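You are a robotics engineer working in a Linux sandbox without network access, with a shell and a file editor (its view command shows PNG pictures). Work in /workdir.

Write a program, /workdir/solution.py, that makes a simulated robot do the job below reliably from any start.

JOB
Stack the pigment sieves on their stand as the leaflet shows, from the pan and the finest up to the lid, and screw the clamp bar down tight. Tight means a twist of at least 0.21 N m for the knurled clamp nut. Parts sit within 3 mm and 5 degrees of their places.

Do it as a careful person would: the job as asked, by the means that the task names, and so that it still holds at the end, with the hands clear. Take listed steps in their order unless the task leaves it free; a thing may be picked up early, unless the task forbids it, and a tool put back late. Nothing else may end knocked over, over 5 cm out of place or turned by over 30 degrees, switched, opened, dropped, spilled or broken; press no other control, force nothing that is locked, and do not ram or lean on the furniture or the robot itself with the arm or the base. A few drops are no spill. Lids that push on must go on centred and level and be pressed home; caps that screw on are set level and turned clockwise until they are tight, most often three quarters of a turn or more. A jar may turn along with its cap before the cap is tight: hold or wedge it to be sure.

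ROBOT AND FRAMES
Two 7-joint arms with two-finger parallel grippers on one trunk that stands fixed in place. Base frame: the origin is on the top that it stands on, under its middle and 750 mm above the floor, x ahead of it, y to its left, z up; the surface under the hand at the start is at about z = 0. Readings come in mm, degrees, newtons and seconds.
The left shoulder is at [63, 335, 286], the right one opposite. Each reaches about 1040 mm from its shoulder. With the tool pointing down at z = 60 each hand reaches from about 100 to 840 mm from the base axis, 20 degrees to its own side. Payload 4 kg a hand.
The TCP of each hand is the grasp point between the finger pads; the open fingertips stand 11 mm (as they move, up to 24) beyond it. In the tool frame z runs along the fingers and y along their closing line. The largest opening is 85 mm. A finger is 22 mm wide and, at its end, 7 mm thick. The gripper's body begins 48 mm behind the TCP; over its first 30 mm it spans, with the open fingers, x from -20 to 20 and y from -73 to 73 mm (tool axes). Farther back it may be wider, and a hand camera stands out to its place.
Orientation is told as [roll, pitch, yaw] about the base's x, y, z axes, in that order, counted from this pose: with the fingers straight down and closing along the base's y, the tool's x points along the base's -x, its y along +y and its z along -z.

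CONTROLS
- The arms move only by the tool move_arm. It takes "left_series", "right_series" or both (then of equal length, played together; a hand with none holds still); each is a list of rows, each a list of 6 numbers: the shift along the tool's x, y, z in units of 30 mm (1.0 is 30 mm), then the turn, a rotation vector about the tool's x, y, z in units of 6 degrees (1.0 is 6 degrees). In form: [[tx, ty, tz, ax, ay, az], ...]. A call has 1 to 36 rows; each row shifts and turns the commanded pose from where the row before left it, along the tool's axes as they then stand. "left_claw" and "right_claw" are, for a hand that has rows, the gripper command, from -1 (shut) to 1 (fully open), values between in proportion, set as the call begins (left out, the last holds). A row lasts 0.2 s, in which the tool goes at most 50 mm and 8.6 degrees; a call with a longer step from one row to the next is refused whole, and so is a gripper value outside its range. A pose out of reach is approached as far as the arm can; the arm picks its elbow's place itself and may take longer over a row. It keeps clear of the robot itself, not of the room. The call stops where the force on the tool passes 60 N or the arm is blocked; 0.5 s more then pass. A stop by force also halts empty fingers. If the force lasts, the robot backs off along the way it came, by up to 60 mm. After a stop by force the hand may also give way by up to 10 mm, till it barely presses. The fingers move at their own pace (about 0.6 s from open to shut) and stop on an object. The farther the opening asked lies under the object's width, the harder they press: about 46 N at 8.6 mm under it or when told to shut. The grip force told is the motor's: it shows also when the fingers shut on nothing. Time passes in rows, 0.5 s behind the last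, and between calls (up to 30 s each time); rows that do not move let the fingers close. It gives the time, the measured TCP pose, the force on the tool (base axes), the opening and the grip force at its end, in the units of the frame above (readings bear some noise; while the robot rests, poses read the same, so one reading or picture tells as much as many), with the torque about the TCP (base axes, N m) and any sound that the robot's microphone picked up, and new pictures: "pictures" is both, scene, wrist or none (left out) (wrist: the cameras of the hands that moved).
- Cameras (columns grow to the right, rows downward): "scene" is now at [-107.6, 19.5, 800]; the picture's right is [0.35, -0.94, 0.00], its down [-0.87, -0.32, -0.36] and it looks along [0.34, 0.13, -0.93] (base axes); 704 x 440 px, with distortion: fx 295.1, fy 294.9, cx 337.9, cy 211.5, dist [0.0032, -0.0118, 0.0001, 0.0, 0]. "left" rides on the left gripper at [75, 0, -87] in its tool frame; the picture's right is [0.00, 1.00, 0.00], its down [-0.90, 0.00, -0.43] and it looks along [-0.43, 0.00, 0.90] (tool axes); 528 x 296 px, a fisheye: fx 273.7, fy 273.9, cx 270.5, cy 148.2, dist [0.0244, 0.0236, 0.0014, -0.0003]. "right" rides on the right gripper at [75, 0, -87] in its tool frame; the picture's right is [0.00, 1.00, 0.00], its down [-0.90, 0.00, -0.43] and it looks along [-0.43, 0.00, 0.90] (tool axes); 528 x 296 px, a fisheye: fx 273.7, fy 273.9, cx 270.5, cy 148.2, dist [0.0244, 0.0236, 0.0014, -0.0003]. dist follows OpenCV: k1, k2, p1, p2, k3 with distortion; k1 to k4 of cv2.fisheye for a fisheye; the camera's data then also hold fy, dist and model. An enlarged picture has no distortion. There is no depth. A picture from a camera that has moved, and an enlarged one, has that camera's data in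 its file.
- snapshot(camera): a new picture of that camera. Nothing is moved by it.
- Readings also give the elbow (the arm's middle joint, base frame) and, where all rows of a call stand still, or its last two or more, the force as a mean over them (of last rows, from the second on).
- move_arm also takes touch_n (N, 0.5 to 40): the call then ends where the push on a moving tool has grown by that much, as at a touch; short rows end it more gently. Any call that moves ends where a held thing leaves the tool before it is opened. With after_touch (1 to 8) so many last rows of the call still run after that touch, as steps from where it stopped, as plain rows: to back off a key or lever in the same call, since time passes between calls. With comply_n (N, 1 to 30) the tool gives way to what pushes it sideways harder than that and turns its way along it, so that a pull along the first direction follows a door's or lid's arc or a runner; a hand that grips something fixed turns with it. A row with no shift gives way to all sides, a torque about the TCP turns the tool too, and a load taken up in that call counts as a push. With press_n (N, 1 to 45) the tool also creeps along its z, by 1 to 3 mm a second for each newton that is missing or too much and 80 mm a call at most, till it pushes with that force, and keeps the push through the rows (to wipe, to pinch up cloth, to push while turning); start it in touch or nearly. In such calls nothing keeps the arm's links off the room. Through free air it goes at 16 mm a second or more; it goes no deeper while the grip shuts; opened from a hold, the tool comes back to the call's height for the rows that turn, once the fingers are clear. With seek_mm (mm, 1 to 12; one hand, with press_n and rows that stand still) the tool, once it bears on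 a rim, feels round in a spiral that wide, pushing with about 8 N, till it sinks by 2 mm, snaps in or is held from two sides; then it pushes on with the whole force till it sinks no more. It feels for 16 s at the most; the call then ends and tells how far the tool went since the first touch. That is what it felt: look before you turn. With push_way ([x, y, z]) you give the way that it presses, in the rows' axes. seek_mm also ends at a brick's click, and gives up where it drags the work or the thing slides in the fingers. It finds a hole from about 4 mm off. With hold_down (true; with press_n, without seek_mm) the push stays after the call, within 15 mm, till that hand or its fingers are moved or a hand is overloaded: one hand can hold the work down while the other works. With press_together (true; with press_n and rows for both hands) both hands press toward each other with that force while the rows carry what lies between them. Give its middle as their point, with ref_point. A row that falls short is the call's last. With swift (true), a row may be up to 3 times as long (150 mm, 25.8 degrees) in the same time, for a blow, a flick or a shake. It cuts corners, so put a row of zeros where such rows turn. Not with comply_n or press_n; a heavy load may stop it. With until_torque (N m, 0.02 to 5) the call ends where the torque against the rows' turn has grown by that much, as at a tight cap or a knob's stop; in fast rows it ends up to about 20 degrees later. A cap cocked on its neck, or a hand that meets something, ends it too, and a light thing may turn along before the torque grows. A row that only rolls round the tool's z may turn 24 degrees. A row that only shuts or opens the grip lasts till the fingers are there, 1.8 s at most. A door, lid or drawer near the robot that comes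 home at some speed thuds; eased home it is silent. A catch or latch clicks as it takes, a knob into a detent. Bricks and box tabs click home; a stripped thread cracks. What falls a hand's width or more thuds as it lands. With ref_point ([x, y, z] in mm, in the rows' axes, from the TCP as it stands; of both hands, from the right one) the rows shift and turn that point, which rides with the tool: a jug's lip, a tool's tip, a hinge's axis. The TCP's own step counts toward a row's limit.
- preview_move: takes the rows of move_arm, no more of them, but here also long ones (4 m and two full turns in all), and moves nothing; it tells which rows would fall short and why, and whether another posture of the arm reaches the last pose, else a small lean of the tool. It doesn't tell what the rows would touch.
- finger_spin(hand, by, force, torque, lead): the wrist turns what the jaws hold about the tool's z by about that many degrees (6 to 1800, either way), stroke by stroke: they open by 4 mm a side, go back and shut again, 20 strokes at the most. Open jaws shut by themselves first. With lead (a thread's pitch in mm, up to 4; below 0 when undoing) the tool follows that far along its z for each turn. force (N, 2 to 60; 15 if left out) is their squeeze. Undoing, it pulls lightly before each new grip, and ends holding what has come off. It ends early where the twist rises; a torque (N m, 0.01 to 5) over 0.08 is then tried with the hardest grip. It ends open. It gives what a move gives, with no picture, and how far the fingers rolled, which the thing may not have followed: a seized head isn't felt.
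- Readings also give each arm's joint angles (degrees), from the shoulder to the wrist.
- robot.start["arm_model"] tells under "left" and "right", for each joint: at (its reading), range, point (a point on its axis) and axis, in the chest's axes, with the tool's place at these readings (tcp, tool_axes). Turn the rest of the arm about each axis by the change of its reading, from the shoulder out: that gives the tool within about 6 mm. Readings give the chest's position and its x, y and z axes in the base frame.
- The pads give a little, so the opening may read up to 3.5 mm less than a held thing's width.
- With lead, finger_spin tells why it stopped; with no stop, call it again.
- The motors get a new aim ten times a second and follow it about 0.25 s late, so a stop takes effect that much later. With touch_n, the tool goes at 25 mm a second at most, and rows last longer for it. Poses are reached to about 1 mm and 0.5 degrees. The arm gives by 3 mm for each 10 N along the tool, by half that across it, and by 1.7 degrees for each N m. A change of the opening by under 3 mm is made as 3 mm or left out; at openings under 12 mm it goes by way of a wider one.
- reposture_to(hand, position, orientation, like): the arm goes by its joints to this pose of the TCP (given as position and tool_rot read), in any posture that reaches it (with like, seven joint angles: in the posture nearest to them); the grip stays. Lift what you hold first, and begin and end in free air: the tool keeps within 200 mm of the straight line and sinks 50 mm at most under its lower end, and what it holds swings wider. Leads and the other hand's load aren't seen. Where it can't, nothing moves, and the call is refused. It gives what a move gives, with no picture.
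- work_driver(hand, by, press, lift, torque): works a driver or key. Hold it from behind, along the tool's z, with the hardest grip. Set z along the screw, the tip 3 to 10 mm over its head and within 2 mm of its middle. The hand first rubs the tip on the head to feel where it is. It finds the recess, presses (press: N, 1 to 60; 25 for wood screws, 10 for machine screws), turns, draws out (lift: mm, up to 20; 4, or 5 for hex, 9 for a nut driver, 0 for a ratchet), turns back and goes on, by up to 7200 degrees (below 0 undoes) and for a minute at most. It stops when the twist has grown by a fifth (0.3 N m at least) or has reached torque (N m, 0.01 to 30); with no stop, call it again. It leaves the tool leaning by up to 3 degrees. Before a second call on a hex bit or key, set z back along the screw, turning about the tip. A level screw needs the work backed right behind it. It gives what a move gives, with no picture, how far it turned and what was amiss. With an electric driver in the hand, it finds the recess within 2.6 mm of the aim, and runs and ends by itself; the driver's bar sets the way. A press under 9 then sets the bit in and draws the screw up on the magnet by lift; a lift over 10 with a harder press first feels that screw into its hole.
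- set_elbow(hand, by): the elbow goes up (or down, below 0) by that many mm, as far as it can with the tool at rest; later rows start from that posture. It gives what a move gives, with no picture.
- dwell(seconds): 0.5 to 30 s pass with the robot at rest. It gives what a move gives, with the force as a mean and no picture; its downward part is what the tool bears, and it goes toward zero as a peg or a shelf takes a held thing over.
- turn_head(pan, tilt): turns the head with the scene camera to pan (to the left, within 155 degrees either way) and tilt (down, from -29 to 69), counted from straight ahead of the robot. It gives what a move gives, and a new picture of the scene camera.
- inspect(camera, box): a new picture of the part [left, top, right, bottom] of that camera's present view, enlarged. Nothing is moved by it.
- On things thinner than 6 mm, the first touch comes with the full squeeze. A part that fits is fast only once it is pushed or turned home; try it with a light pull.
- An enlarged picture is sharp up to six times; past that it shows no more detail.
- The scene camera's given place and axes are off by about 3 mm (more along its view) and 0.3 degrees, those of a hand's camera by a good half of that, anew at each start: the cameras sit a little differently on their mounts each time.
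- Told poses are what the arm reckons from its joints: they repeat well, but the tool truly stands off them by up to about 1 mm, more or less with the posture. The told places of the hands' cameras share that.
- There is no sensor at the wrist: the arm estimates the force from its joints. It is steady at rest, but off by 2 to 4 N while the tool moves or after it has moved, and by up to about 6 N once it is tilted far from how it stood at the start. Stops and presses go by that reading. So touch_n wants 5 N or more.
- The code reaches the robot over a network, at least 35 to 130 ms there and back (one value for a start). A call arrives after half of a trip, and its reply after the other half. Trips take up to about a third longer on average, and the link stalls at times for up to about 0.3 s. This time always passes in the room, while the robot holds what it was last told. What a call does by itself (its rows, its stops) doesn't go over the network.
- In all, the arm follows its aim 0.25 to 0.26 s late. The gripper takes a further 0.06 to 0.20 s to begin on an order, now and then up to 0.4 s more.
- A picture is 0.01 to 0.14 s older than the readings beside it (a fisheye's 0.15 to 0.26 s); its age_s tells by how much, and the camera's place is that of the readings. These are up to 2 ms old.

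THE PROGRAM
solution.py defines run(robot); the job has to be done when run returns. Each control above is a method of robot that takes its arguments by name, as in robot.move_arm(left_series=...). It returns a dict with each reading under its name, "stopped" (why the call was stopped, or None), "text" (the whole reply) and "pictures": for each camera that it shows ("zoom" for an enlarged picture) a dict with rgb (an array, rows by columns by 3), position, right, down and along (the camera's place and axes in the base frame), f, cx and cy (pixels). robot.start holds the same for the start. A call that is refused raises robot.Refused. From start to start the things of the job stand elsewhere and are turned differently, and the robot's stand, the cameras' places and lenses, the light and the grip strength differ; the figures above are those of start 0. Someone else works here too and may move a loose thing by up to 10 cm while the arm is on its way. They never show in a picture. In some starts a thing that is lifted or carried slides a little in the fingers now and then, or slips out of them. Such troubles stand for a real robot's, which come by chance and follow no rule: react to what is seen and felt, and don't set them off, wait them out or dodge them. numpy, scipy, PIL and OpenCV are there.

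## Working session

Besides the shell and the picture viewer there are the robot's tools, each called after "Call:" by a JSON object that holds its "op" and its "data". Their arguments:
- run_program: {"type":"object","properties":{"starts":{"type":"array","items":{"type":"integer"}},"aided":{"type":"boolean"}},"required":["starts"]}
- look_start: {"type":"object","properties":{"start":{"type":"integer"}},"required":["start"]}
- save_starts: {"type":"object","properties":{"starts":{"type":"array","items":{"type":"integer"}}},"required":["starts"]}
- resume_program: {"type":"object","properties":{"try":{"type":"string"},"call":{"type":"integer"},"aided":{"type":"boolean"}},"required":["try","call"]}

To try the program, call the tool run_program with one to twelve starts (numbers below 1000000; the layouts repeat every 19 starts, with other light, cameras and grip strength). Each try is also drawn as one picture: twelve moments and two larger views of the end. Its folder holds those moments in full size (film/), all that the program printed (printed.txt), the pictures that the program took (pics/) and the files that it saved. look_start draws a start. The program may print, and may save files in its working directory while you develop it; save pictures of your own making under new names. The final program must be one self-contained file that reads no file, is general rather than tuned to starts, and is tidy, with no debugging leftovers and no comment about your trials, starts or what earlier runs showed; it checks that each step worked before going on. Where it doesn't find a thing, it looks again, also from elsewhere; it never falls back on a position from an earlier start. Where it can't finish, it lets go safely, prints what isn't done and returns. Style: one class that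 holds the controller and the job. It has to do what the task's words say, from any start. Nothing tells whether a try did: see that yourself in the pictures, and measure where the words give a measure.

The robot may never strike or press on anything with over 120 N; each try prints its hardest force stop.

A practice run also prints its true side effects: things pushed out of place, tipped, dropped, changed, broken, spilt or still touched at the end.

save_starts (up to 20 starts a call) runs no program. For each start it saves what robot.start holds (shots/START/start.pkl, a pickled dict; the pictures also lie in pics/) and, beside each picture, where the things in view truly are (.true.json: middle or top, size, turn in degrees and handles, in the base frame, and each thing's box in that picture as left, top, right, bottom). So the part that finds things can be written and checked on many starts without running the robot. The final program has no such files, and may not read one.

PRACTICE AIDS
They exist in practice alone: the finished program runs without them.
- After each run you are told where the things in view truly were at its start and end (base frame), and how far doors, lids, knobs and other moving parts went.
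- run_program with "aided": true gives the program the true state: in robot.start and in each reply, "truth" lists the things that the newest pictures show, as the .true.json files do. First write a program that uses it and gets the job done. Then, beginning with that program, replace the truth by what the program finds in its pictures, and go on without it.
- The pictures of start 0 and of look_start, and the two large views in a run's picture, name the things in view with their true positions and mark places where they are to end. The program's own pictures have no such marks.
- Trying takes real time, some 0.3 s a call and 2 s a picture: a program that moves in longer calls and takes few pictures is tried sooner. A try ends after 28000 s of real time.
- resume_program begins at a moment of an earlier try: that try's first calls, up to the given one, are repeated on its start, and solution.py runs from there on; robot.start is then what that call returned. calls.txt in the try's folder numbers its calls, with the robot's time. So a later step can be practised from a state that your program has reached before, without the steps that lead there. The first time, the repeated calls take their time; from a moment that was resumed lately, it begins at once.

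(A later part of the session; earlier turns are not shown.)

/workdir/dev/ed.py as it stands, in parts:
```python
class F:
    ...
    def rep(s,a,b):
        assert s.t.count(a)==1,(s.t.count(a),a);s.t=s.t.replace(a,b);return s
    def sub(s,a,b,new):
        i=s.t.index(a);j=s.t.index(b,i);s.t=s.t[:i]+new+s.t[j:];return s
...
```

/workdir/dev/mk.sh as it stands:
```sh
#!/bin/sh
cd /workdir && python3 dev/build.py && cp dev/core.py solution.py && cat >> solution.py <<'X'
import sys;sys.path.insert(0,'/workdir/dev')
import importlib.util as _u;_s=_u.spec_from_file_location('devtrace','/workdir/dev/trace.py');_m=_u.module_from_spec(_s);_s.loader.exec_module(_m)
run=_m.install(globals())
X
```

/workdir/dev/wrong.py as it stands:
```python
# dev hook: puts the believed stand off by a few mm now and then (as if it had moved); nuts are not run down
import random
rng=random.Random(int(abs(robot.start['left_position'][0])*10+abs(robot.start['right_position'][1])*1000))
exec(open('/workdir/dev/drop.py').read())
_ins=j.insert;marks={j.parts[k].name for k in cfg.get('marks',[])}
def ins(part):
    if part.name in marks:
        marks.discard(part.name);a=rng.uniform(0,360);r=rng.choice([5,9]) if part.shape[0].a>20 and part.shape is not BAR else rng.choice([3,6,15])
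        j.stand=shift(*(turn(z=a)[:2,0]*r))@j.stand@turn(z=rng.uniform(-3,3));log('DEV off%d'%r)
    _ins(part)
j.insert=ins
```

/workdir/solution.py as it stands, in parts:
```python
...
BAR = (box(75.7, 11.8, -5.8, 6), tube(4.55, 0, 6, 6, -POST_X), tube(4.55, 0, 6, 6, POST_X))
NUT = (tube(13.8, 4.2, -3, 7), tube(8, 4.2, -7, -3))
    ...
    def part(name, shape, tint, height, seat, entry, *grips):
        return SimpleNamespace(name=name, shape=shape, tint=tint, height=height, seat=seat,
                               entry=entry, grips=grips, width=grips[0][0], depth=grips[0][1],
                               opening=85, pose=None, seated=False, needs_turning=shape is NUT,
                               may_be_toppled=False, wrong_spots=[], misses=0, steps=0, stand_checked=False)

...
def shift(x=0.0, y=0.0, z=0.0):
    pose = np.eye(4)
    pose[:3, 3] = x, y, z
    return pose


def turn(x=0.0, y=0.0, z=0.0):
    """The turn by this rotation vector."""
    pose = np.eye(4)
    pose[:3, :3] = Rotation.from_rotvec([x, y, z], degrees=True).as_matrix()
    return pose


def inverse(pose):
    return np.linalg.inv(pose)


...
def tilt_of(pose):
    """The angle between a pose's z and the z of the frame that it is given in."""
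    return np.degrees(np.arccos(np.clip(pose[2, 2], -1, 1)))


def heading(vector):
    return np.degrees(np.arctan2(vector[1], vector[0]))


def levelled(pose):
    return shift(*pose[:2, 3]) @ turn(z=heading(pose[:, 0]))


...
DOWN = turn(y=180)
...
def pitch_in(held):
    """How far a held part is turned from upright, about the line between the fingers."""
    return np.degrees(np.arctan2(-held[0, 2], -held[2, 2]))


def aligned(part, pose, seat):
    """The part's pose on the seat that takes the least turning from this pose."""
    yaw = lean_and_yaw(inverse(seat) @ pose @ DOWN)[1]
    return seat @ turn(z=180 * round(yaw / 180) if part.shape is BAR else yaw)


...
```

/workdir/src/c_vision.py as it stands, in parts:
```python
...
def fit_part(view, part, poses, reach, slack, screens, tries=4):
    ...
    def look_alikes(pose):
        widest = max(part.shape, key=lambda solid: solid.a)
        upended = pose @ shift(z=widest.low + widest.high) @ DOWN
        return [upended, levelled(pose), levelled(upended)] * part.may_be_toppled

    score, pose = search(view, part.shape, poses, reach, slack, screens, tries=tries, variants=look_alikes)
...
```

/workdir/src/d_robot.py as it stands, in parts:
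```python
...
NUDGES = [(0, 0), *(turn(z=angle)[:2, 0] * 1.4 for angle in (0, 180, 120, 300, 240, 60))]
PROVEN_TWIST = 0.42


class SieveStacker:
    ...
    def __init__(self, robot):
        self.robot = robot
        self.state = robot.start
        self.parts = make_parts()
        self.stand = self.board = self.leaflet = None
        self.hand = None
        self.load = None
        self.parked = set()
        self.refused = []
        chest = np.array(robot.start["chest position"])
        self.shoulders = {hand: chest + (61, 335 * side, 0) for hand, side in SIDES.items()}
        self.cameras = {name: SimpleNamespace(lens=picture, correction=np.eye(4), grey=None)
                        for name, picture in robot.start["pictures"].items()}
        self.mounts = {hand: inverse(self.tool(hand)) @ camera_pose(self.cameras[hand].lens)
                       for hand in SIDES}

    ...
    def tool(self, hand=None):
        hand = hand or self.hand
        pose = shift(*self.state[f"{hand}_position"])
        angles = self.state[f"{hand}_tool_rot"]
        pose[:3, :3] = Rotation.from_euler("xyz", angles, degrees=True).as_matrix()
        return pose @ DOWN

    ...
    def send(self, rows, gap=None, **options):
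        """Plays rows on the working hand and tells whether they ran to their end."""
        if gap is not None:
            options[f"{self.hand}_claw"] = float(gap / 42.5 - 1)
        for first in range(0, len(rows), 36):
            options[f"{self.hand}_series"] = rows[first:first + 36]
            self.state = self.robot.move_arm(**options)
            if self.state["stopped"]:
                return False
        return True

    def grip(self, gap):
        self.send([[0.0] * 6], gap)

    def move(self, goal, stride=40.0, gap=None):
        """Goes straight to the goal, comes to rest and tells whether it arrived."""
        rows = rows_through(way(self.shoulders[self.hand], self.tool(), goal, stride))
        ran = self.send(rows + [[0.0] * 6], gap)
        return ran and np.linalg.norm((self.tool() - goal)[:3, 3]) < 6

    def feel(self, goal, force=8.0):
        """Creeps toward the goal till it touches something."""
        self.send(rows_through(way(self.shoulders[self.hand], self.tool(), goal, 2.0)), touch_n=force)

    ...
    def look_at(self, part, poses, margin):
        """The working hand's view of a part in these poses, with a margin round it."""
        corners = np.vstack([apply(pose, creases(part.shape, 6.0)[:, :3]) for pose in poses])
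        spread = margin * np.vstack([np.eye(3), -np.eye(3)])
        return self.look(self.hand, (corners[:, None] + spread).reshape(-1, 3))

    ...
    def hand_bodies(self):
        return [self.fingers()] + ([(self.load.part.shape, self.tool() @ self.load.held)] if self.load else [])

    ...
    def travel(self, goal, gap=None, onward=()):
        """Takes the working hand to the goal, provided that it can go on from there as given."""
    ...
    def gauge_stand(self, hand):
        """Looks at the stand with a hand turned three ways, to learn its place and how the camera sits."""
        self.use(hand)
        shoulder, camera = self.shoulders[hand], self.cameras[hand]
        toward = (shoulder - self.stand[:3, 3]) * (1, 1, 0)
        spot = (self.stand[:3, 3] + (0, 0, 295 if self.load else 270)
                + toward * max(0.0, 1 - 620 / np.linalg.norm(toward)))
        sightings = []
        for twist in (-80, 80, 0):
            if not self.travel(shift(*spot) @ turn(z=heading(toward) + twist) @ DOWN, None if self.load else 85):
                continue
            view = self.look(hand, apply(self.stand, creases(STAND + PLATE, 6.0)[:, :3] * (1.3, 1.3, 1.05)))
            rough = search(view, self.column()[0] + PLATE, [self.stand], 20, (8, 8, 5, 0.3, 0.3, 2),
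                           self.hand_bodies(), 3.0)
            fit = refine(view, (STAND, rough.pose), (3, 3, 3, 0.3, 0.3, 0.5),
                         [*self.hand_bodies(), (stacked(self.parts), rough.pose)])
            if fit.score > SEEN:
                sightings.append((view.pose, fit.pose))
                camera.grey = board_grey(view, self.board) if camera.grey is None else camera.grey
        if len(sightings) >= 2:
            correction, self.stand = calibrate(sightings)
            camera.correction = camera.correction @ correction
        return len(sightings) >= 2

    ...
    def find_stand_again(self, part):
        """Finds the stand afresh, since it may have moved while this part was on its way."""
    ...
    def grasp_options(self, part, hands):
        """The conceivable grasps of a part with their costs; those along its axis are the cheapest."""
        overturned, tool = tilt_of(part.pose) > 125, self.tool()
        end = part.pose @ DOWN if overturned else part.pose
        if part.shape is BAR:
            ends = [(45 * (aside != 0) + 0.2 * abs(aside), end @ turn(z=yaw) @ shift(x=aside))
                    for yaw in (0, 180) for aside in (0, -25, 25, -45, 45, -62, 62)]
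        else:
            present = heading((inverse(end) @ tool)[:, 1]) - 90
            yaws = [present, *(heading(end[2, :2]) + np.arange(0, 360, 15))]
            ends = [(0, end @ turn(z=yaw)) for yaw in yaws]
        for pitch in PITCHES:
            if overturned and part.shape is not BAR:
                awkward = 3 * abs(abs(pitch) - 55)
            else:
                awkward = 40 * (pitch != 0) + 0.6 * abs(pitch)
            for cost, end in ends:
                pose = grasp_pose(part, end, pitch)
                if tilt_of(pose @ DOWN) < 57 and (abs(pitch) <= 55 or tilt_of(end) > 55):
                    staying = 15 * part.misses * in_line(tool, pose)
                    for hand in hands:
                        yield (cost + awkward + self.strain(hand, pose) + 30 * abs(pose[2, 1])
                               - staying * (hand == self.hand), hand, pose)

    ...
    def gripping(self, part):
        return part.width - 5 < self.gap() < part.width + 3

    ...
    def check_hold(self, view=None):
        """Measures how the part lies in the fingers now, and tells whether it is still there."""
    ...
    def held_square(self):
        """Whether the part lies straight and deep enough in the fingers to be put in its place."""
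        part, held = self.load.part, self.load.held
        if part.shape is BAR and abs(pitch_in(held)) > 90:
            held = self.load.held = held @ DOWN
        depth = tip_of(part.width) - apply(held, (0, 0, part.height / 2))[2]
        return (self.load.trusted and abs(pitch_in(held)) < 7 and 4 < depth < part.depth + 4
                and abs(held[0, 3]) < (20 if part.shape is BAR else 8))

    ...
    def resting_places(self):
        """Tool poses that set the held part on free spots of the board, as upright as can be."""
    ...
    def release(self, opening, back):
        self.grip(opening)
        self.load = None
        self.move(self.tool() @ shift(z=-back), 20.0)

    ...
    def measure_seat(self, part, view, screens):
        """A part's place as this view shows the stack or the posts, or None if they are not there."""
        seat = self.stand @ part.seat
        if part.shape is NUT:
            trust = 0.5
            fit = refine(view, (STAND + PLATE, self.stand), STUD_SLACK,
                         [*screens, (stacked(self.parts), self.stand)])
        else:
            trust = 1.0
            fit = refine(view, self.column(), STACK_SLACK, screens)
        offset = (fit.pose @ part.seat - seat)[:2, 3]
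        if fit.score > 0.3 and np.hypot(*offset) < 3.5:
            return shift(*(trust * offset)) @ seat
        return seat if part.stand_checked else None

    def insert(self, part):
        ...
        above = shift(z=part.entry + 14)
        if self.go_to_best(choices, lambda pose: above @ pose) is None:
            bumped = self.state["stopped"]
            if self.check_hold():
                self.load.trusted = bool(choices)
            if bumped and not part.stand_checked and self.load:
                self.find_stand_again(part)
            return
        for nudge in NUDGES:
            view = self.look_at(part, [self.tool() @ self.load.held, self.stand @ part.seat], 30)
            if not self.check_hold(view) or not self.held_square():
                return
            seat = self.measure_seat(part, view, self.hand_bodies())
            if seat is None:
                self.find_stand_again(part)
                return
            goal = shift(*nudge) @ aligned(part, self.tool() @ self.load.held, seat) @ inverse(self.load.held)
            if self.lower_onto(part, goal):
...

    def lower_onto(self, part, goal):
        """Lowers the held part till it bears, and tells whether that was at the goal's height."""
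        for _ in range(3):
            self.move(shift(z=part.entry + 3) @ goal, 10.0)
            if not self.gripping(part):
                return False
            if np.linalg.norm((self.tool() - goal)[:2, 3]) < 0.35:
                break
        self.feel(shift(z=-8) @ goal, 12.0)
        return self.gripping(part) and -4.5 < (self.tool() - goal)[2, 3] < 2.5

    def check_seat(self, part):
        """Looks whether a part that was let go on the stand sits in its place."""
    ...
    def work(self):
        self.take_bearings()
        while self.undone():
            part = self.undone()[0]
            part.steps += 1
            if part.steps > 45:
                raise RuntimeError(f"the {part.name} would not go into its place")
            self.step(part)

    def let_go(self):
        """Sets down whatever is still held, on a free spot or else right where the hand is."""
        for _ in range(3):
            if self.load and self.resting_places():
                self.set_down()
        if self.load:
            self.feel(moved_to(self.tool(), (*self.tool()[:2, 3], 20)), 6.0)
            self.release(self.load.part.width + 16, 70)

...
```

```bash
cd /workdir && cat dev/trace.py; python3 dev/brief.py runs/016* runs/018* runs/022* | cut -c1-420
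```

```text
"""dev-only tracing: wraps the controller, writes trace.txt, overlays and a pickle of every view"""
import time,pickle,os,traceback,cv2,numpy as np
np.set_printoptions(precision=1,suppress=True,linewidth=250)
def install(G):
    C=G['SieveStacker'];out=open('trace.txt','w');depth=[0];J=[None];os.makedirs('fit',exist_ok=True);n=[0];views=[]
    def log(*a): print('%6.1f'%(J[0].state['time'] if J[0] else 0),' '*depth[0],*a,file=out,flush=True)
    G['_log']=log
    def P(T): return f"{T[:3,3]} tilt {G['tilt_of'](T):.1f}"
    def TL(j):
        T=j.tool();return f"{j.hand[0]} {T[:3,3]} lean {G['tilt_of'](T@G['DOWN']):.0f} tw {G['twist_of'](j.shoulders[j.hand],T):.0f} gap {j.gap()} J {np.round(j.state[j.hand+'_joint angles']).astype(int).tolist()}"
    def short(v):
        if isinstance(v,np.ndarray): return P(v) if v.shape==(4,4) else str(v) if v.size<7 else '..'
        if hasattr(v,'name'): return v.name
        return str(v)[:30] if isinstance(v,(str,int,float,bool,np.bool_,type(None))) else '..'
    def wrap(name,enter=True,post=None):
        if not hasattr(C,name): return
        f=getattr(C,name)
        def g(self,*a,**k):
            J[0]=self;t0=time.process_time()
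            if enter: log('>',name,*map(short,a))
            depth[0]+=1
            try: r=f(self,*a,**k)
            finally: depth[0]-=1
            if post:
                s=post(self,r,*a)
                if s: log(name,s,'(%.1fs)'%(time.process_time()-t0))
            return r
        setattr(C,name,g)
    def held(j): h=j.load.held;return f"held {h[:3,3]} pitch {G['pitch_in'](h):.1f} meas {j.load.trusted}"
    for m in ('pick','insert','hunt','set_down','screw_down','let_go'): wrap(m)
    step=C.step;last=[None]
    def step2(self,part):
        J[0]=self
        if part is not last[0]: last[0]=part;log('> place',part.name)
        return step(self,part)
    C.step=step2
    wrap('park',False,lambda j,r,h:None if abs(j.joints()[2])<40 else f'wound up {j.joints()}')
    wrap('twist',False,lambda j,r:'%.2f'%r)
    wrap('find_fixtures',False,lambda j,r:f"{j.stand[:2,3]} {j.board[:2,3]} {j.leaflet[:2,3]}")
    wrap('find_stand_again');wrap('gauge_stand',False,lambda j,r,h:f"{h} {j.cameras[h].correction[:3,3]} {j.stand[:2,3]}")
    wrap('identify',False,lambda j,r,v,ps,*a:'; '.join(f"{p.name[:6]} {None if p.pose is None else p.pose[:3,3].round().astype(int).tolist()+[round(G['tilt_of'](p.pose))]}" for p in ps))
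    wrap('travel',False,lambda j,r,g,*a:TL(j) if r else f'FAILED to {g[:3,3]} '+TL(j))
    wrap('route',False,lambda j,r,*a:None if r else 'none')
    wrap('send',False,lambda j,r,*a:None if r else f"stopped: {j.state['stopped']} F {j.state[j.hand+'_wrist_force']}")
    wrap('move',False,lambda j,r,g,*a:None if r else f'short of {g[:3,3]} '+TL(j))
    wrap('feel',False,lambda j,r,g,*a:f"left {(G['inverse'](j.tool())@g)[:3,3]} "+TL(j))
    wrap('check_hold',False,lambda j,r,*a:held(j) if r else 'DROPPED')
    wrap('measure_seat',False,lambda j,r,p,*a:'None' if r is None else f"{(r-j.stand@p.seat)[:2,3]}")
    wrap('check_seat',False,lambda j,r,p:f"{p.seated} "+(P(G['inverse'](j.stand@p.seat)@p.pose) if p.pose is not None else 'lost'))
    def tf(name):
        f=G[name]
        def g(view,*a,**k):
            r=f(view,*a,**k)
            import inspect as I
            caller=I.stack(0)[1].function
            if caller in ('identify','search','<genexpr>','fit_part'): return r
            shape=a[0].shape if name=='fit_part' else a[0] if name=='search' else a[0][0]
            if not hasattr(view,'im'):
                n[0]+=1;view.n=n[0];view.im=np.ascontiguousarray(view.rgb[:,:,::-1].astype(np.uint8));view.k=0
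            screens=a[4] if name=='fit_part' else a[2] if name=='refine' and len(a)>2 else ()
            for u in G['image_edges'](view,(shape,r.pose),3.0,screens)[1]:
                if abs(u).max()<5000: cv2.circle(view.im,(int(u[0]*16),int(u[1]*16)),16,[(255,0,255),(255,255,0),(0,255,255)][view.k%3],-1,cv2.LINE_AA,4)
            cv2.putText(view.im,f'{caller} {r.score:.2f}',(4,40+20*view.k),0,.6,(255,255,255),2);view.k+=1
            cv2.imwrite(f'fit/{view.n:03d}.jpg',view.im)
            log(f'fit#{view.n} {caller} {r.score:.2f} {P(r.pose)}');return r
        G[name]=g
    for m in ('fit_part','search','refine'): tf(m)
    look=C.look
    def look2(self,cam,pts):
        v=look(self,cam,pts)
        views.append(dict(t=self.state['time'],cam=cam,rgb=cv2.imencode('.png',v.rgb.astype(np.uint8))[1],pose=v.pose,f=v.f,middle=v.middle,grey=v.grey,n=n[0]+1,tool=self.tool(cam) if cam!='scene' else None,gap=self.gap(),
             stand=self.stand,board=self.board,leaflet=self.leaflet,held=None if not self.load else self.load.held,seated=[p.name for p in self.parts if p.seated]));return v
    C.look=look2
    class Spy:
        def __init__(s,r): s.r=r
        def __getattr__(s,k):
            f=getattr(s.r,k)
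            if k not in('finger_spin','preview_move','move_arm','reposture_to'): return f
            def g(**kw):
                if k=='reposture_to': log('DEV reposture');log('from',J[0].joints())
                r=f(**kw)
                if k=='reposture_to': log('to',r[J[0].hand+'_joint angles'],r[J[0].hand+'_position'])
                ex=[l for l in r['text'].split('\n') if not l.startswith(('left_','right_','chest','head','time','left joints allow','right joints allow'))]
                if k=='preview_move': ex=[x[:150] for x in ex]
                if k=='finger_spin' or (k=='preview_move' and 'every row is in reach' not in r['text']) or (k=='move_arm' and ex and not r['stopped']): log(k,r.get('stopped'),ex)
                return r
            return g
    def run(robot,go=None):
        t0=time.time();j=C(Spy(robot));J[0]=j
        import json
        cfg=json.load(open('/workdir/dev/cfg.json')) if os.path.exists('/workdir/dev/cfg.json') else {}
        if cfg.get('hook'): exec(open('/workdir/dev/'+cfg['hook']).read(),dict(G,j=j,log=log,cfg=cfg,robot=robot))
        work=j.work
        def work2():
            try: work()
            except RuntimeError: raise
            except Exception: log(traceback.format_exc());raise
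        j.work=work2;log(os.getcwd())
        try: go(j) if go else j.run()
        except Exception: log(traceback.format_exc());raise
        finally:
            log('real %.0f s cpu %.0f s'%(time.time()-t0,time.process_time()));pickle.dump(views,open('views.pkl','wb'))
    return run
016_start39 | pan: p f0 I f5 | blue: p f0 DOWN f6 p f1 I f4 | green: p f0 DOWN f8 p f-0 I f6 | yellow: p f-1 I f5 | orange: p f1 I f6 | red: p f-0 I f5 | lid: p p f-1 DOWN f7 p f-1 I f5 | bar: p p f-1 I f5 | first: p f-0 I f6 s950 s720 s504T s0T | second: p f1 I f5 s930 s720 s511T s1T s56T s361T || 936.5 real 1744 s cpu 58 s | The sieves are stacked and clamped.
016_start40 | pan: p f-0 I f6 | blue: p f-1 I f6 | green: p f-0 I f5 | yellow: p f0 I f4 | orange: p f-1 DOWN f8 p f0 I f6 | red: p f-1 I f6 | lid: p f0 I f6 | bar: p || 316.2 real 455 s cpu 41 s | Stopped: there is no way to grip the clamp bar. Not done: clamp bar, first clamp nut, second clamp nut.
016_start41 | pan: p f-1 I f4 | blue: HUNT p f0 DOWN f7 p f-0 I f5 | green: p f0 I f5 | yellow: p f0 I f5 | orange: p f-1 I f5 | red: p f-0 I f5 | lid: p p f1 DOWN f5 p f-1 I f5 | bar: p f1 DOWN f6 p f-0 I f5 | first: p p f-0 DOWN f5 p f-0 I f5 s920 s720 s502T s1T | second: p p f-1 I f5 s900 s910 s0? s0? s180? s192T s174T || 943.7 real 1633 s cpu 85 s | The sieves are stacked and clamped.
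016_start42 | pan: p f-1 I f5 | blue: p f-0 DOWN f6 p f0 I f4 | green: p f0 I f6 | yellow: p f-0 I f4 | orange: p f-0 DOWN f8 p f-0 I f6 | red: p f-1 I f5 | lid: HUNT p f1 DOWN f5 p f-1 I f5 | bar: p f0 I f6 | first: p p f0 I f6 s940 s900 s321T s1T | second: p f1 DOWN f6 p f0 I f5 s920 s900 s322T s1T s22T s22T s191T || 953.5 real 1729 s cpu 77 s | The sieves are stacked and clamped.
016_start43 | pan: p f-1 I f5 | blue: p p p f1 I f5 | green: p f-1 I  short noway DROP@167.8 HUNT p p p HUNT || 277.9 real 380 s cpu 69 s |  not found. Not done: green 63 um sieve, yellow 90 um sieve, orange 125 um sieve, red 180 um sieve, lid, clamp bar, first clamp nut, second clamp nut.
016_start44 | pan: p f-0 I f5 | blue: p f0 I f5 | green: p f-1 I f6 | yellow: p f1 I f5 | orange: p f0 I f5 | red: p f-0 I f5 | lid: p f-1 I f6 | bar: p f-0 DOWN f6 p f-0 I f6 | first: p f-1 I f10 f10 STOP(it sank and bears again, or is held from two s) s890 s900 s373T s1T | second: p f1 I f5 s910 s900 s361T s29T || 830.3 real 1503 s cpu 53 s | The sieves are stacked and clamped.
016_start45 | pan: p f-1 I f5 | blue: p f0 DOWN f8 p f-1 I f5 | green: p p p p f0 I f6 | yellow: p f-1 I f6 | orange: p f0 I f6 | red: p f1 I f5 | lid: p f0 DOWN f6 p f0 I f5 | bar: p p p f-1 DOWN f2 p f0 I f6 | first: p p f-0 DOWN f5 p f1 I f5 s920 s720 s502T s1T s1T s120T | second: p f0 I f5 s880 s900 s388T s1T || 1009.6 real 1736 s cpu 70 s | The sieves are stacked and clamped.
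016_start46 | pan: p f-0 I f5 | blue: HUNT p f-0 DOWN f6 p f-0 I f5 | green: p f1 I f5 | yellow: p f-0 I f5 | orange: p f-0 I f6 | red: p f-0 I f5 | lid: p f1 DOWN f6 p f-0 I f5 | bar: p f-0 I f5 | first: p f-0 I f5 s920 s720 s502T s1T s1T s30T s1T s21T | second: p f-0 I f4 s890 s900 s373T s1T || 890.0 real 1629 s cpu 70 s | The sieves are stacked and clamped.
016_start47 | pan: p p p f-0 I f5 | blue: p f1 I f5 | green: p f-0 DOWN f8 p f-0 I f5 | yellow: p p p p p p f-0 I f6 | orange: p f-0 DOWN f7 p f1 I f6 | red: p f-0 I f6 | lid: p f-1 I f5 | bar: p f0 I f6 | first: p f1 I f5 s900 s890 s373T s1T | second: p || 618.5 real 1026 s cpu 58 s | Stopped: there is no way to grip the second clamp nut. Not done: second clamp nut.
018_start40 | pan: p p p f-0 p p p p f-1 I f6 | blue: p f-1 I f6 | green: p f-1 I f6 | yellow: p f-1 I f6 | orange: p f0 DOWN  short noway DROP@293.8 HUNT p p p p p f-0 DOWN f4 p CRASH || 343.8 real 578 s cpu 66 s | 180] * toppled)                               ~~~~~~~~~~~~~~~~~~~~~~~~~~~~^~~~~~~~~ TypeError: can't multiply sequence by non-int of type 'numpy.bool'
018_start43 | pan: p f-0 I f6 | blue: p f-0 I  short noway DROP@124.7 HUNT p f0 I f7 | green: p f0 I f6 | yellow: p f0 I f6 | orange: p f-0 I f7 | red: p f-0 DOWN f8 p CRASH || 285.4 real 520 s cpu 44 s | 180] * toppled)                               ~~~~~~~~~~~~~~~~~~~~~~~~~~~~^~~~~~~~~ TypeError: can't multiply sequence by non-int of type 'numpy.bool'
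018_start47 | pan: p f-0 I f6 | blue: p f0 I f6 | green: p f-0 DOWN f8 p CRASH || 155.6 real 303 s cpu 34 s | 180] * toppled)                               ~~~~~~~~~~~~~~~~~~~~~~~~~~~~^~~~~~~~~ TypeError: can't multiply sequence by non-int of type 'numpy.bool'
018_start48 | pan: p f-0 I f6 | blue: p f1 I f6 | green: p f-1 DOWN f9 p CRASH || 161.4 real 336 s cpu 39 s | 180] * toppled)                               ~~~~~~~~~~~~~~~~~~~~~~~~~~~~^~~~~~~~~ TypeError: can't multiply sequence by non-int of type 'numpy.bool'
018_start49 | pan: p f-1 I f6 | blue: p f2 I f6 | green: p f0 DOWN f8 p CRASH || 164.4 real 327 s cpu 35 s | 180] * toppled)                               ~~~~~~~~~~~~~~~~~~~~~~~~~~~~^~~~~~~~~ TypeError: can't multiply sequence by non-int of type 'numpy.bool'
018_start51 | pan: p p f-0 p p p f-1 p p p noway noway noway noway noway noway noway noway p noway noway noway noway noway noway noway noway noway noway p noway noway noway noway noway noway noway noway noway p noway noway noway noway noway noway noway noway noway noway p noway noway noway noway noway noway noway noway noway p noway noway noway noway noway noway noway noway noway p noway noway noway noway noway noway
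018_start52 | pan: p f-1 I f6 | blue: p p f0 DOWN f5 p CRASH || 136.9 real 291 s cpu 38 s | 180] * toppled)                               ~~~~~~~~~~~~~~~~~~~~~~~~~~~~^~~~~~~~~ TypeError: can't multiply sequence by non-int of type 'numpy.bool'
018_start53 | pan: p f-0 I f6 | blue: p f-0  short DROP@123.1 HUNT p f-0 I f6 | green: p f1 I f6 | yellow: p f0 I f6 | orange: p f-0 I f7 | red: p f-0 I f6 | lid: p f0 I f6 | bar: p f-1 I f6 | first: p f-0 I f6 | second: p f-0 I f6 || 405.8 real 701 s cpu 56 s | The sieves are stacked and both clamp nuts are tight.
018_start54 | pan: p p p p p p p p p p f-0 I f6 | blue: p f-0 DOWN f8 p CRASH || 207.0 real 390 s cpu 62 s | 180] * toppled)                               ~~~~~~~~~~~~~~~~~~~~~~~~~~~~^~~~~~~~~ TypeError: can't multiply sequence by non-int of type 'numpy.bool'
018_start55 | pan: p f-1 I f6 | blue: p f-1 I f6 | green: p f-0 I f6 | yellow: p f0  short DROP@170.8 HUNT p p f1 I f7 | orange: p f0 I f7 | red: p f-0 I f7 | lid: p f-0 I f6 | bar: p p p p p p p p p p p p p p p p p p p p p p p p p p p p p p p p p p p p p p p p p p p p p || 514.2 real 798 s cpu 89 s | Stopped: the clamp bar would not go into its place. Not done: clamp bar, first clamp nut, second clamp nut.
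018_start56 | pan: p p p p p p noway p p p p p p f-0 I f6 | blue: p f-0 I f6 | green: p f-0 I noway I noway noway noway I noway noway I DOWN f9 p CRASH || 280.8 real 522 s cpu 88 s | 180] * toppled)                               ~~~~~~~~~~~~~~~~~~~~~~~~~~~~^~~~~~~~~ TypeError: can't multiply sequence by non-int of type 'numpy.bool'
022_start120 | pan: p f0 I f7 | blue: p f-1 I f5 | green: p f-1 I f7 | yellow: p f0 I f5 | orange: p f-1 I f7 | red: p f0 I f6 | lid: p f0 I f6 | bar: p p p f-0 I noway noway I DOWN f6 p f-0 I f33 f6 | first: p f-1 I f6 s890 s900 s373T t t t | second: p f1 I f7 s910 s900 s373T t t t || 824.3 real 1469 s cpu 67 s | The sieves are stacked and both clamp nuts are tight.
022_start122 | pan: p f1 I f6 | blue: HUNT p f-0 DOWN f6 p f0 I f6 | green: p f-1 I f6 | yellow: p f-1 I f6 | orange: p f1 I f6 | red: p f0 I f6 | lid: p f1 DOWN f5 p f1 I f6 | bar: p f-1 I f6 | first: p f0 I f6 s920 s720 s502T t t t | second: p f0 I f5 s890 s900 s373T t t t || 833.9 real 1537 s cpu 65 s | The sieves are stacked and both clamp nuts are tight.
022_start127 DEV reposture | pan: p f0 I f6 | blue: HUNT p f0 DOWN f7 p f1 I f6 | green: p f1 DOWN f7 p f-0 I f6 | yellow: p f-0 I f6 | orange: p f0 I f6 | red: p f0  short DROP@315.4 HUNT p f-1 I f7 | lid: p f0 DOWN f6 p f0 I f6 | bar: p f-1 DOWN f5 p f0 I f6 UNSEATED p | first: p f-0  short DROP@474.7 HUNT p f-1 I f11 f10 short UNSEATED p f-1 DOWN f6 p f-0 I f-1 f-1 f-1 f-1 | bar: DOWN f5 p f-0 I f29 f32 f32 f32 | 
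022_start132 | pan: p f-1 I f7 | blue: p f0 I f7 | green: p f0 I f7 | yellow: p f1 I f8 | orange: p f0 DOWN f6 p f0 I f7 | red: p DEV reposture f0 I f8 | lid: p f-1 DOWN f8 p f0 I f7 | bar: p f-0 DOWN f10 p f0 I f7 | first: p f-0 I f7 s880 s900 s382T t t t | second: p f-0 I f7 s920 s720 s501T t t s1T t t t || 903.3 real 1639 s cpu 70 s | The sieves are stacked and both clamp nuts are tight.
022_start135 | pan: p f-1 I f7 | blue: p f0  short DROP@134.3 HUNT p f-0 I f6 | green: p f-0 I f7 | yellow: p f0 I f6 | orange: p f0 DOWN f8 p f0 I f6 | red: p f-1 I f6 | lid: p f0 I f6 | bar: p f-0 DOWN f6 p f0 I f7 | first: p f-0 I f6 s900 s900 s361T t t t | second: p f0 I f6 s910 s900 s361T t t t || 892.3 real 1567 s cpu 84 s | The sieves are stacked and both clamp nuts are tight.
022_start136 | pan: p f1 I f6 | blue: HUNT p f-1 DOWN f8 p f0 I f6 | green: p f-0 I f7 | yellow: p f0 I f6 | orange: p f0 I f6 | red: p f-0 I f7 | lid: p f0 DOWN f5 p f0 I f7 | bar: p f-0 DOWN f6 p f0 I  short noway DROP@381.7 HUNT p f-1 I f5 UNSEATED p | first: p f0 DOWN f6 p f-1 I f7 s940 s720 s502T t t t | second: p p f0 I f6 s890 s900 s394T t t t || 924.7 real 1610 s cpu 109 s | The sieves are stacked and both cl
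022_start19 DEV reposture | pan: p f-0 I f6 | blue: p f-0 DOWN f7 p f-1 I f6 | green: p f1 I f6 | yellow: p f0 I f6 | orange: p f0 DOWN f9 p f-0 I f7 | red: p f0 I f6 | lid: p f1 DOWN f7 p f0 I f6 | bar: p f-1 I f6 | first: p f-0 DOWN f6 p f0 I f6 s880 s900 s373T t t t | second: p p f-0 DOWN f4 p p p f-0 DOWN f5 p f-0 I f13 f13 STOP( it sank and bears again, or is held from two ) s930 s900 s322T t t t || 919.7 real 1
022_start47 DEV reposture | pan: p f-0 I f7 | blue: p f0 I f6 | green: p f-0 DOWN f8 p f-1 I f7 | yellow: p p p f0 I f7 | orange: p f0 DOWN f8 p f-1 I f7 | red: p f-0 I f7 | lid: p f-1 I f6 | bar: p f-0 I f6 | first: p f-1 I f6 s890 s900 s372T t t t | second: p f-0 DOWN f4 p f-0 I f7 s910 s900 s321T t t t || 840.6 real 1441 s cpu 66 s | The sieves are stacked and both clamp nuts are tight.
022_start55 | pan: p f1 I f7 | blue: p f0 I f6 | green: p f-0 I f7 | yellow: p f0 I f6 | orange: p f0  short DROP@212.2 HUNT p f1 I f6 | red: p f0 I f6 | lid: p f-0 I f6 | bar: p p p p f-1 I f6 | first: p f-1 I f6 s890 s900 s373T t t t | second: p f-1 I f13 f10 short UNSEATED p f-0  short DROP@658.1 HUNT p f-0  short DROP@680.6 HUNT p f-0  short DROP@702.4 HUNT p f0  short DROP@724.0 HUNT p f0  short DROP@746.4 HUNT 
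```

```bash
cd /workdir && cat runs/02*/trace.txt runs/018*/trace.txt | grep 'send stopped' | sed 's/.*send stopped: //; s/ F \[.*//; s/[0-9.]\+/N/g' | sort | uniq -c | sort -rn | cut -c1-250; cat dev/ed.py; cat dev/drop.py dev/nospin.py
```

```text
    174 stopped in row N (left hand): the force on the tool changed by as much as was asked; the commanded pose now lies on the row's line, as far along as the tool got
    124 stopped in row N (right hand): the force on the tool changed by as much as was asked; the commanded pose now lies on the row's line, as far along as the tool got
     26 stopped in row N (right hand): the torque grew by the amount asked; the commanded pose is now the measured one
     22 stopped in row N (right hand): the held thing left the tool; the commanded pose is now the measured one
     21 stopped in row N (left hand): the torque grew by the amount asked; the commanded pose is now the measured one
     14 stopped in row N (left hand): the held thing left the tool; the commanded pose is now the measured one
     12 stopped in row N (left hand): the force on the tool passed its limit at N N (the readings are from after the stop); the commanded pose is now the measured one
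      8 stopped in row N (right hand): the arm was blocked; the commanded pose is now the measured one
      8 stopped in row N (right hand): the arm was blocked (upper arm on something outside); the commanded pose is now the measured one
      1 stopped in row N (right hand): the force on the tool passed its limit at N N (the readings are from after the stop); the commanded pose is now the measured one
      1 stopped in row N (right hand): it sank and bears again, or is held from two sides; the commanded pose is now the measured one
      1 stopped in row N (left hand): the arm was blocked; the commanded pose is now the measured one
      1 stopped in row N (left hand): the arm was blocked (hand on something outside); the commanded pose is now the measured one
      1 stopped in row N (left hand): it sank and bears again, or is held from two sides; the commanded pose is now the measured one
class F:
    def __init__(s,p): s.p='/workdir/'+p;s.t=open(s.p).read()
    def rep(s,a,b):
        assert s.t.count(a)==1,(s.t.count(a),a);s.t=s.t.replace(a,b);return s
    def sub(s,a,b,new):
        i=s.t.index(a);j=s.t.index(b,i);s.t=s.t[:i]+new+s.t[j:];return s
    def __enter__(s): return s
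    def __exit__(s,e,*a):
        if e is None: open(s.p,'w').write(s.t)
# dev hook: lets parts fall at random moments of the carry; nuts are not run down
import random
rng=random.Random(cfg.get('seed',0)+int(abs(robot.start['left_position'][0])*10+abs(robot.start['right_position'][1])*1000))
for p in j.parts:
    p.needs_turning=False
    p.drop_at=rng.randint(2,26) if rng.random()<cfg.get('p',0.7) else None
_send=j.send
def send(rows,gap=None,**o):
    p=j.load and j.load.part
    if p and p.drop_at is not None and not o and gap is None:
        if p.drop_at>=len(rows): p.drop_at-=len(rows)
        else:
            k=p.drop_at;p.drop_at=None
            if k: _send(rows[:k])
            log('DEV drop z%.0f'%(j.tool()@j.load.held)[2,3]);log('drop at',(j.tool()@j.load.held)[:3,3])
            _send((rows[k:]+[[0.]*6]*2)[:2],p.width+14);_send([[0.]*6]*2);_send([[0.]*6],0)
            return False
    return _send(rows,gap,**o)
j.send=send
# dev hook: skip running the nuts down
for p in j.parts: p.needs_turning=False
```

```bash
cd /workdir/dev && python3 - <<'X'
from ed import F
with F('src/d_robot.py') as f:
    f.rep('''        self.refused = []
        chest =''','''        self.refused = []
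        self.knocks = 0
        chest =''')
    f.rep('''            if self.state["stopped"]:
                return False
        return True

    def grip''','''            if self.state["stopped"]:
                self.knocks += any(word in self.state["stopped"] for word in ("limit", "blocked"))
                return False
        return True

    def grip''')
    f.rep('''            if not self.travel(shift(*spot) @ turn(z=heading(toward) + twist) @ DOWN, None if self.load else 85):
                continue
''','''            arrived = self.travel(shift(*spot) @ turn(z=heading(toward) + twist) @ DOWN,
                                  None if self.load else 85)
            if self.load:
                self.check_hold()
            if not arrived:
                continue
''')
    f.rep('''        if fit.score > 0.3 and np.hypot(*offset) < 3.5:
''','''        if fit.score > 0.3 and (part.stand_checked or np.hypot(*offset) < 3.5):
''')
    f.sub('''        for nudge in NUDGES:
''','''    def lower_onto''','''        for nudge in NUDGES if part.stand_checked else NUDGES[:1]:
            view = self.look_at(part, [self.tool() @ self.load.held, self.stand @ part.seat], 30)
            if not self.check_hold(view) or not self.held_square():
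                return
            seat = self.measure_seat(part, view, self.hand_bodies())
            if seat is None:
                break
            goal = shift(*nudge) @ aligned(part, self.tool() @ self.load.held, seat) @ inverse(self.load.held)
            if self.lower_onto(part, goal):
                self.release(part.width + 10, part.depth + 22)
                self.check_seat(part)
                return
            if not self.back_off(part, above @ goal):
                return
        if part.stand_checked:
            self.load.trusted = False
            below = [other for other in self.parts if other.seated][-1:]
            for other in below:
                other.seated = other.shape is NUT
        self.find_stand_again(part)

''')
    f.rep('''        self.feel(shift(z=-8) @ goal, 12.0)
        return self.gripping(part) and -4.5 < (self.tool() - goal)[2, 3] < 2.5
''','''        self.feel(shift(z=-8) @ goal, 8.0 if part.shape is BAR else 12.0)
        return self.gripping(part) and -4.5 < (self.tool() - goal)[2, 3] < 2.5

    def back_off(self, part, goal):
        """Lifts a part that has missed its place, levelling it first so that it cannot jam."""
        if not self.check_hold():
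            return False
        pose = self.tool() @ self.load.held
        rise = part.shape[0].a * np.sin(np.radians(tilt_of(pose)))
        self.move(shift(z=pose[2, 3] + rise) @ levelled(pose) @ inverse(self.load.held), 2.0)
        return self.move(goal, 10.0)
''')
    f.rep('''            if part.steps > 45:
                raise RuntimeError(f"the {part.name} would not go into its place")
''','''            if part.steps > 45:
                raise RuntimeError(f"the {part.name} would not go into its place")
            if self.knocks >= MOST_KNOCKS:
                raise RuntimeError("the arms keep meeting something")
''')
    f.rep('''            if self.load and self.resting_places():
''','''            if self.load and self.knocks < MOST_KNOCKS and self.resting_places():
''')
    f.rep('''PROVEN_TWIST = 0.42
''','''PROVEN_TWIST = 0.42
MOST_KNOCKS = 4
''')
    f.rep('''        if part.shape is BAR and abs(pitch_in(held)) > 90:
            held = self.load.held = held @ DOWN
''','')
    f.rep('''            if overturned and part.shape is not BAR:
''','''            if overturned:
''')
with F('src/c_vision.py') as f:
    f.rep('''        return [upended, levelled(pose), levelled(upended)] * part.may_be_toppled
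''','''        return [upended, levelled(pose), levelled(upended)] * (part.may_be_toppled and part.shape is not BAR)
''')
X
cd /workdir; echo '{"hook":"wrong.py","p":0.3,"marks":[1,7,8,9]}' > dev/cfg.json; sh dev/mk.sh; python3 -c "import ast;ast.parse(open('solution.py').read())"; grep -n "BAR" src/*.py | cut -c1-170
```

```text
src/a_head.py:36:BAR = (box(75.7, 11.8, -5.8, 6), tube(4.55, 0, 6, 6, -POST_X), tube(4.55, 0, 6, 6, POST_X))
src/a_head.py:72:               part("clamp bar", BAR, STEEL, 12, shift(z=190), 26, (24, 8.5), (24, 8.5))]
src/b_geom.py:256:    return seat @ turn(z=180 * round(yaw / 180) if part.shape is BAR else yaw)
src/b_geom.py:261:    aside, height, tilt = {NUT: (7, 3, 12), BAR: (2.8, 2.4, 6)}.get(part.shape, (2.8, 2.4, 4))
src/b_geom.py:262:    askew = part.shape is BAR and abs(error[1, 0]) > 0.05
src/c_vision.py:209:        return [upended, levelled(pose), levelled(upended)] * (part.may_be_toppled and part.shape is not BAR)
src/c_vision.py:232:    if shape is BAR:
src/d_robot.py:426:        if part.shape is BAR:
src/d_robot.py:444:        if part.shape is BAR:
src/d_robot.py:548:                and abs(held[0, 3]) < (20 if part.shape is BAR else 8))
src/d_robot.py:626:        yaws = (0, 180) if part.shape is BAR else np.arange(0, 360, 4)
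src/d_robot.py:668:        self.feel(shift(z=-8) @ goal, 8.0 if part.shape is BAR else 12.0)
src/d_robot.py:684:        poses = [shift(z=z) @ seat @ lean for z in (0, 5) for lean in leanings(*[8] * (part.shape is not BAR))]
```

```bash
cd /workdir/dev && python3 - <<'X'
from ed import F
with F('src/a_head.py') as f:
    f.rep('26, (24, 8.5), (24, 8.5))]','26, (24, 8.5))]')
X
cd /workdir; sh dev/mk.sh; cat dev/cfg.json
```

```text
{"hook":"wrong.py","p":0.3,"marks":[1,7,8,9]}
```

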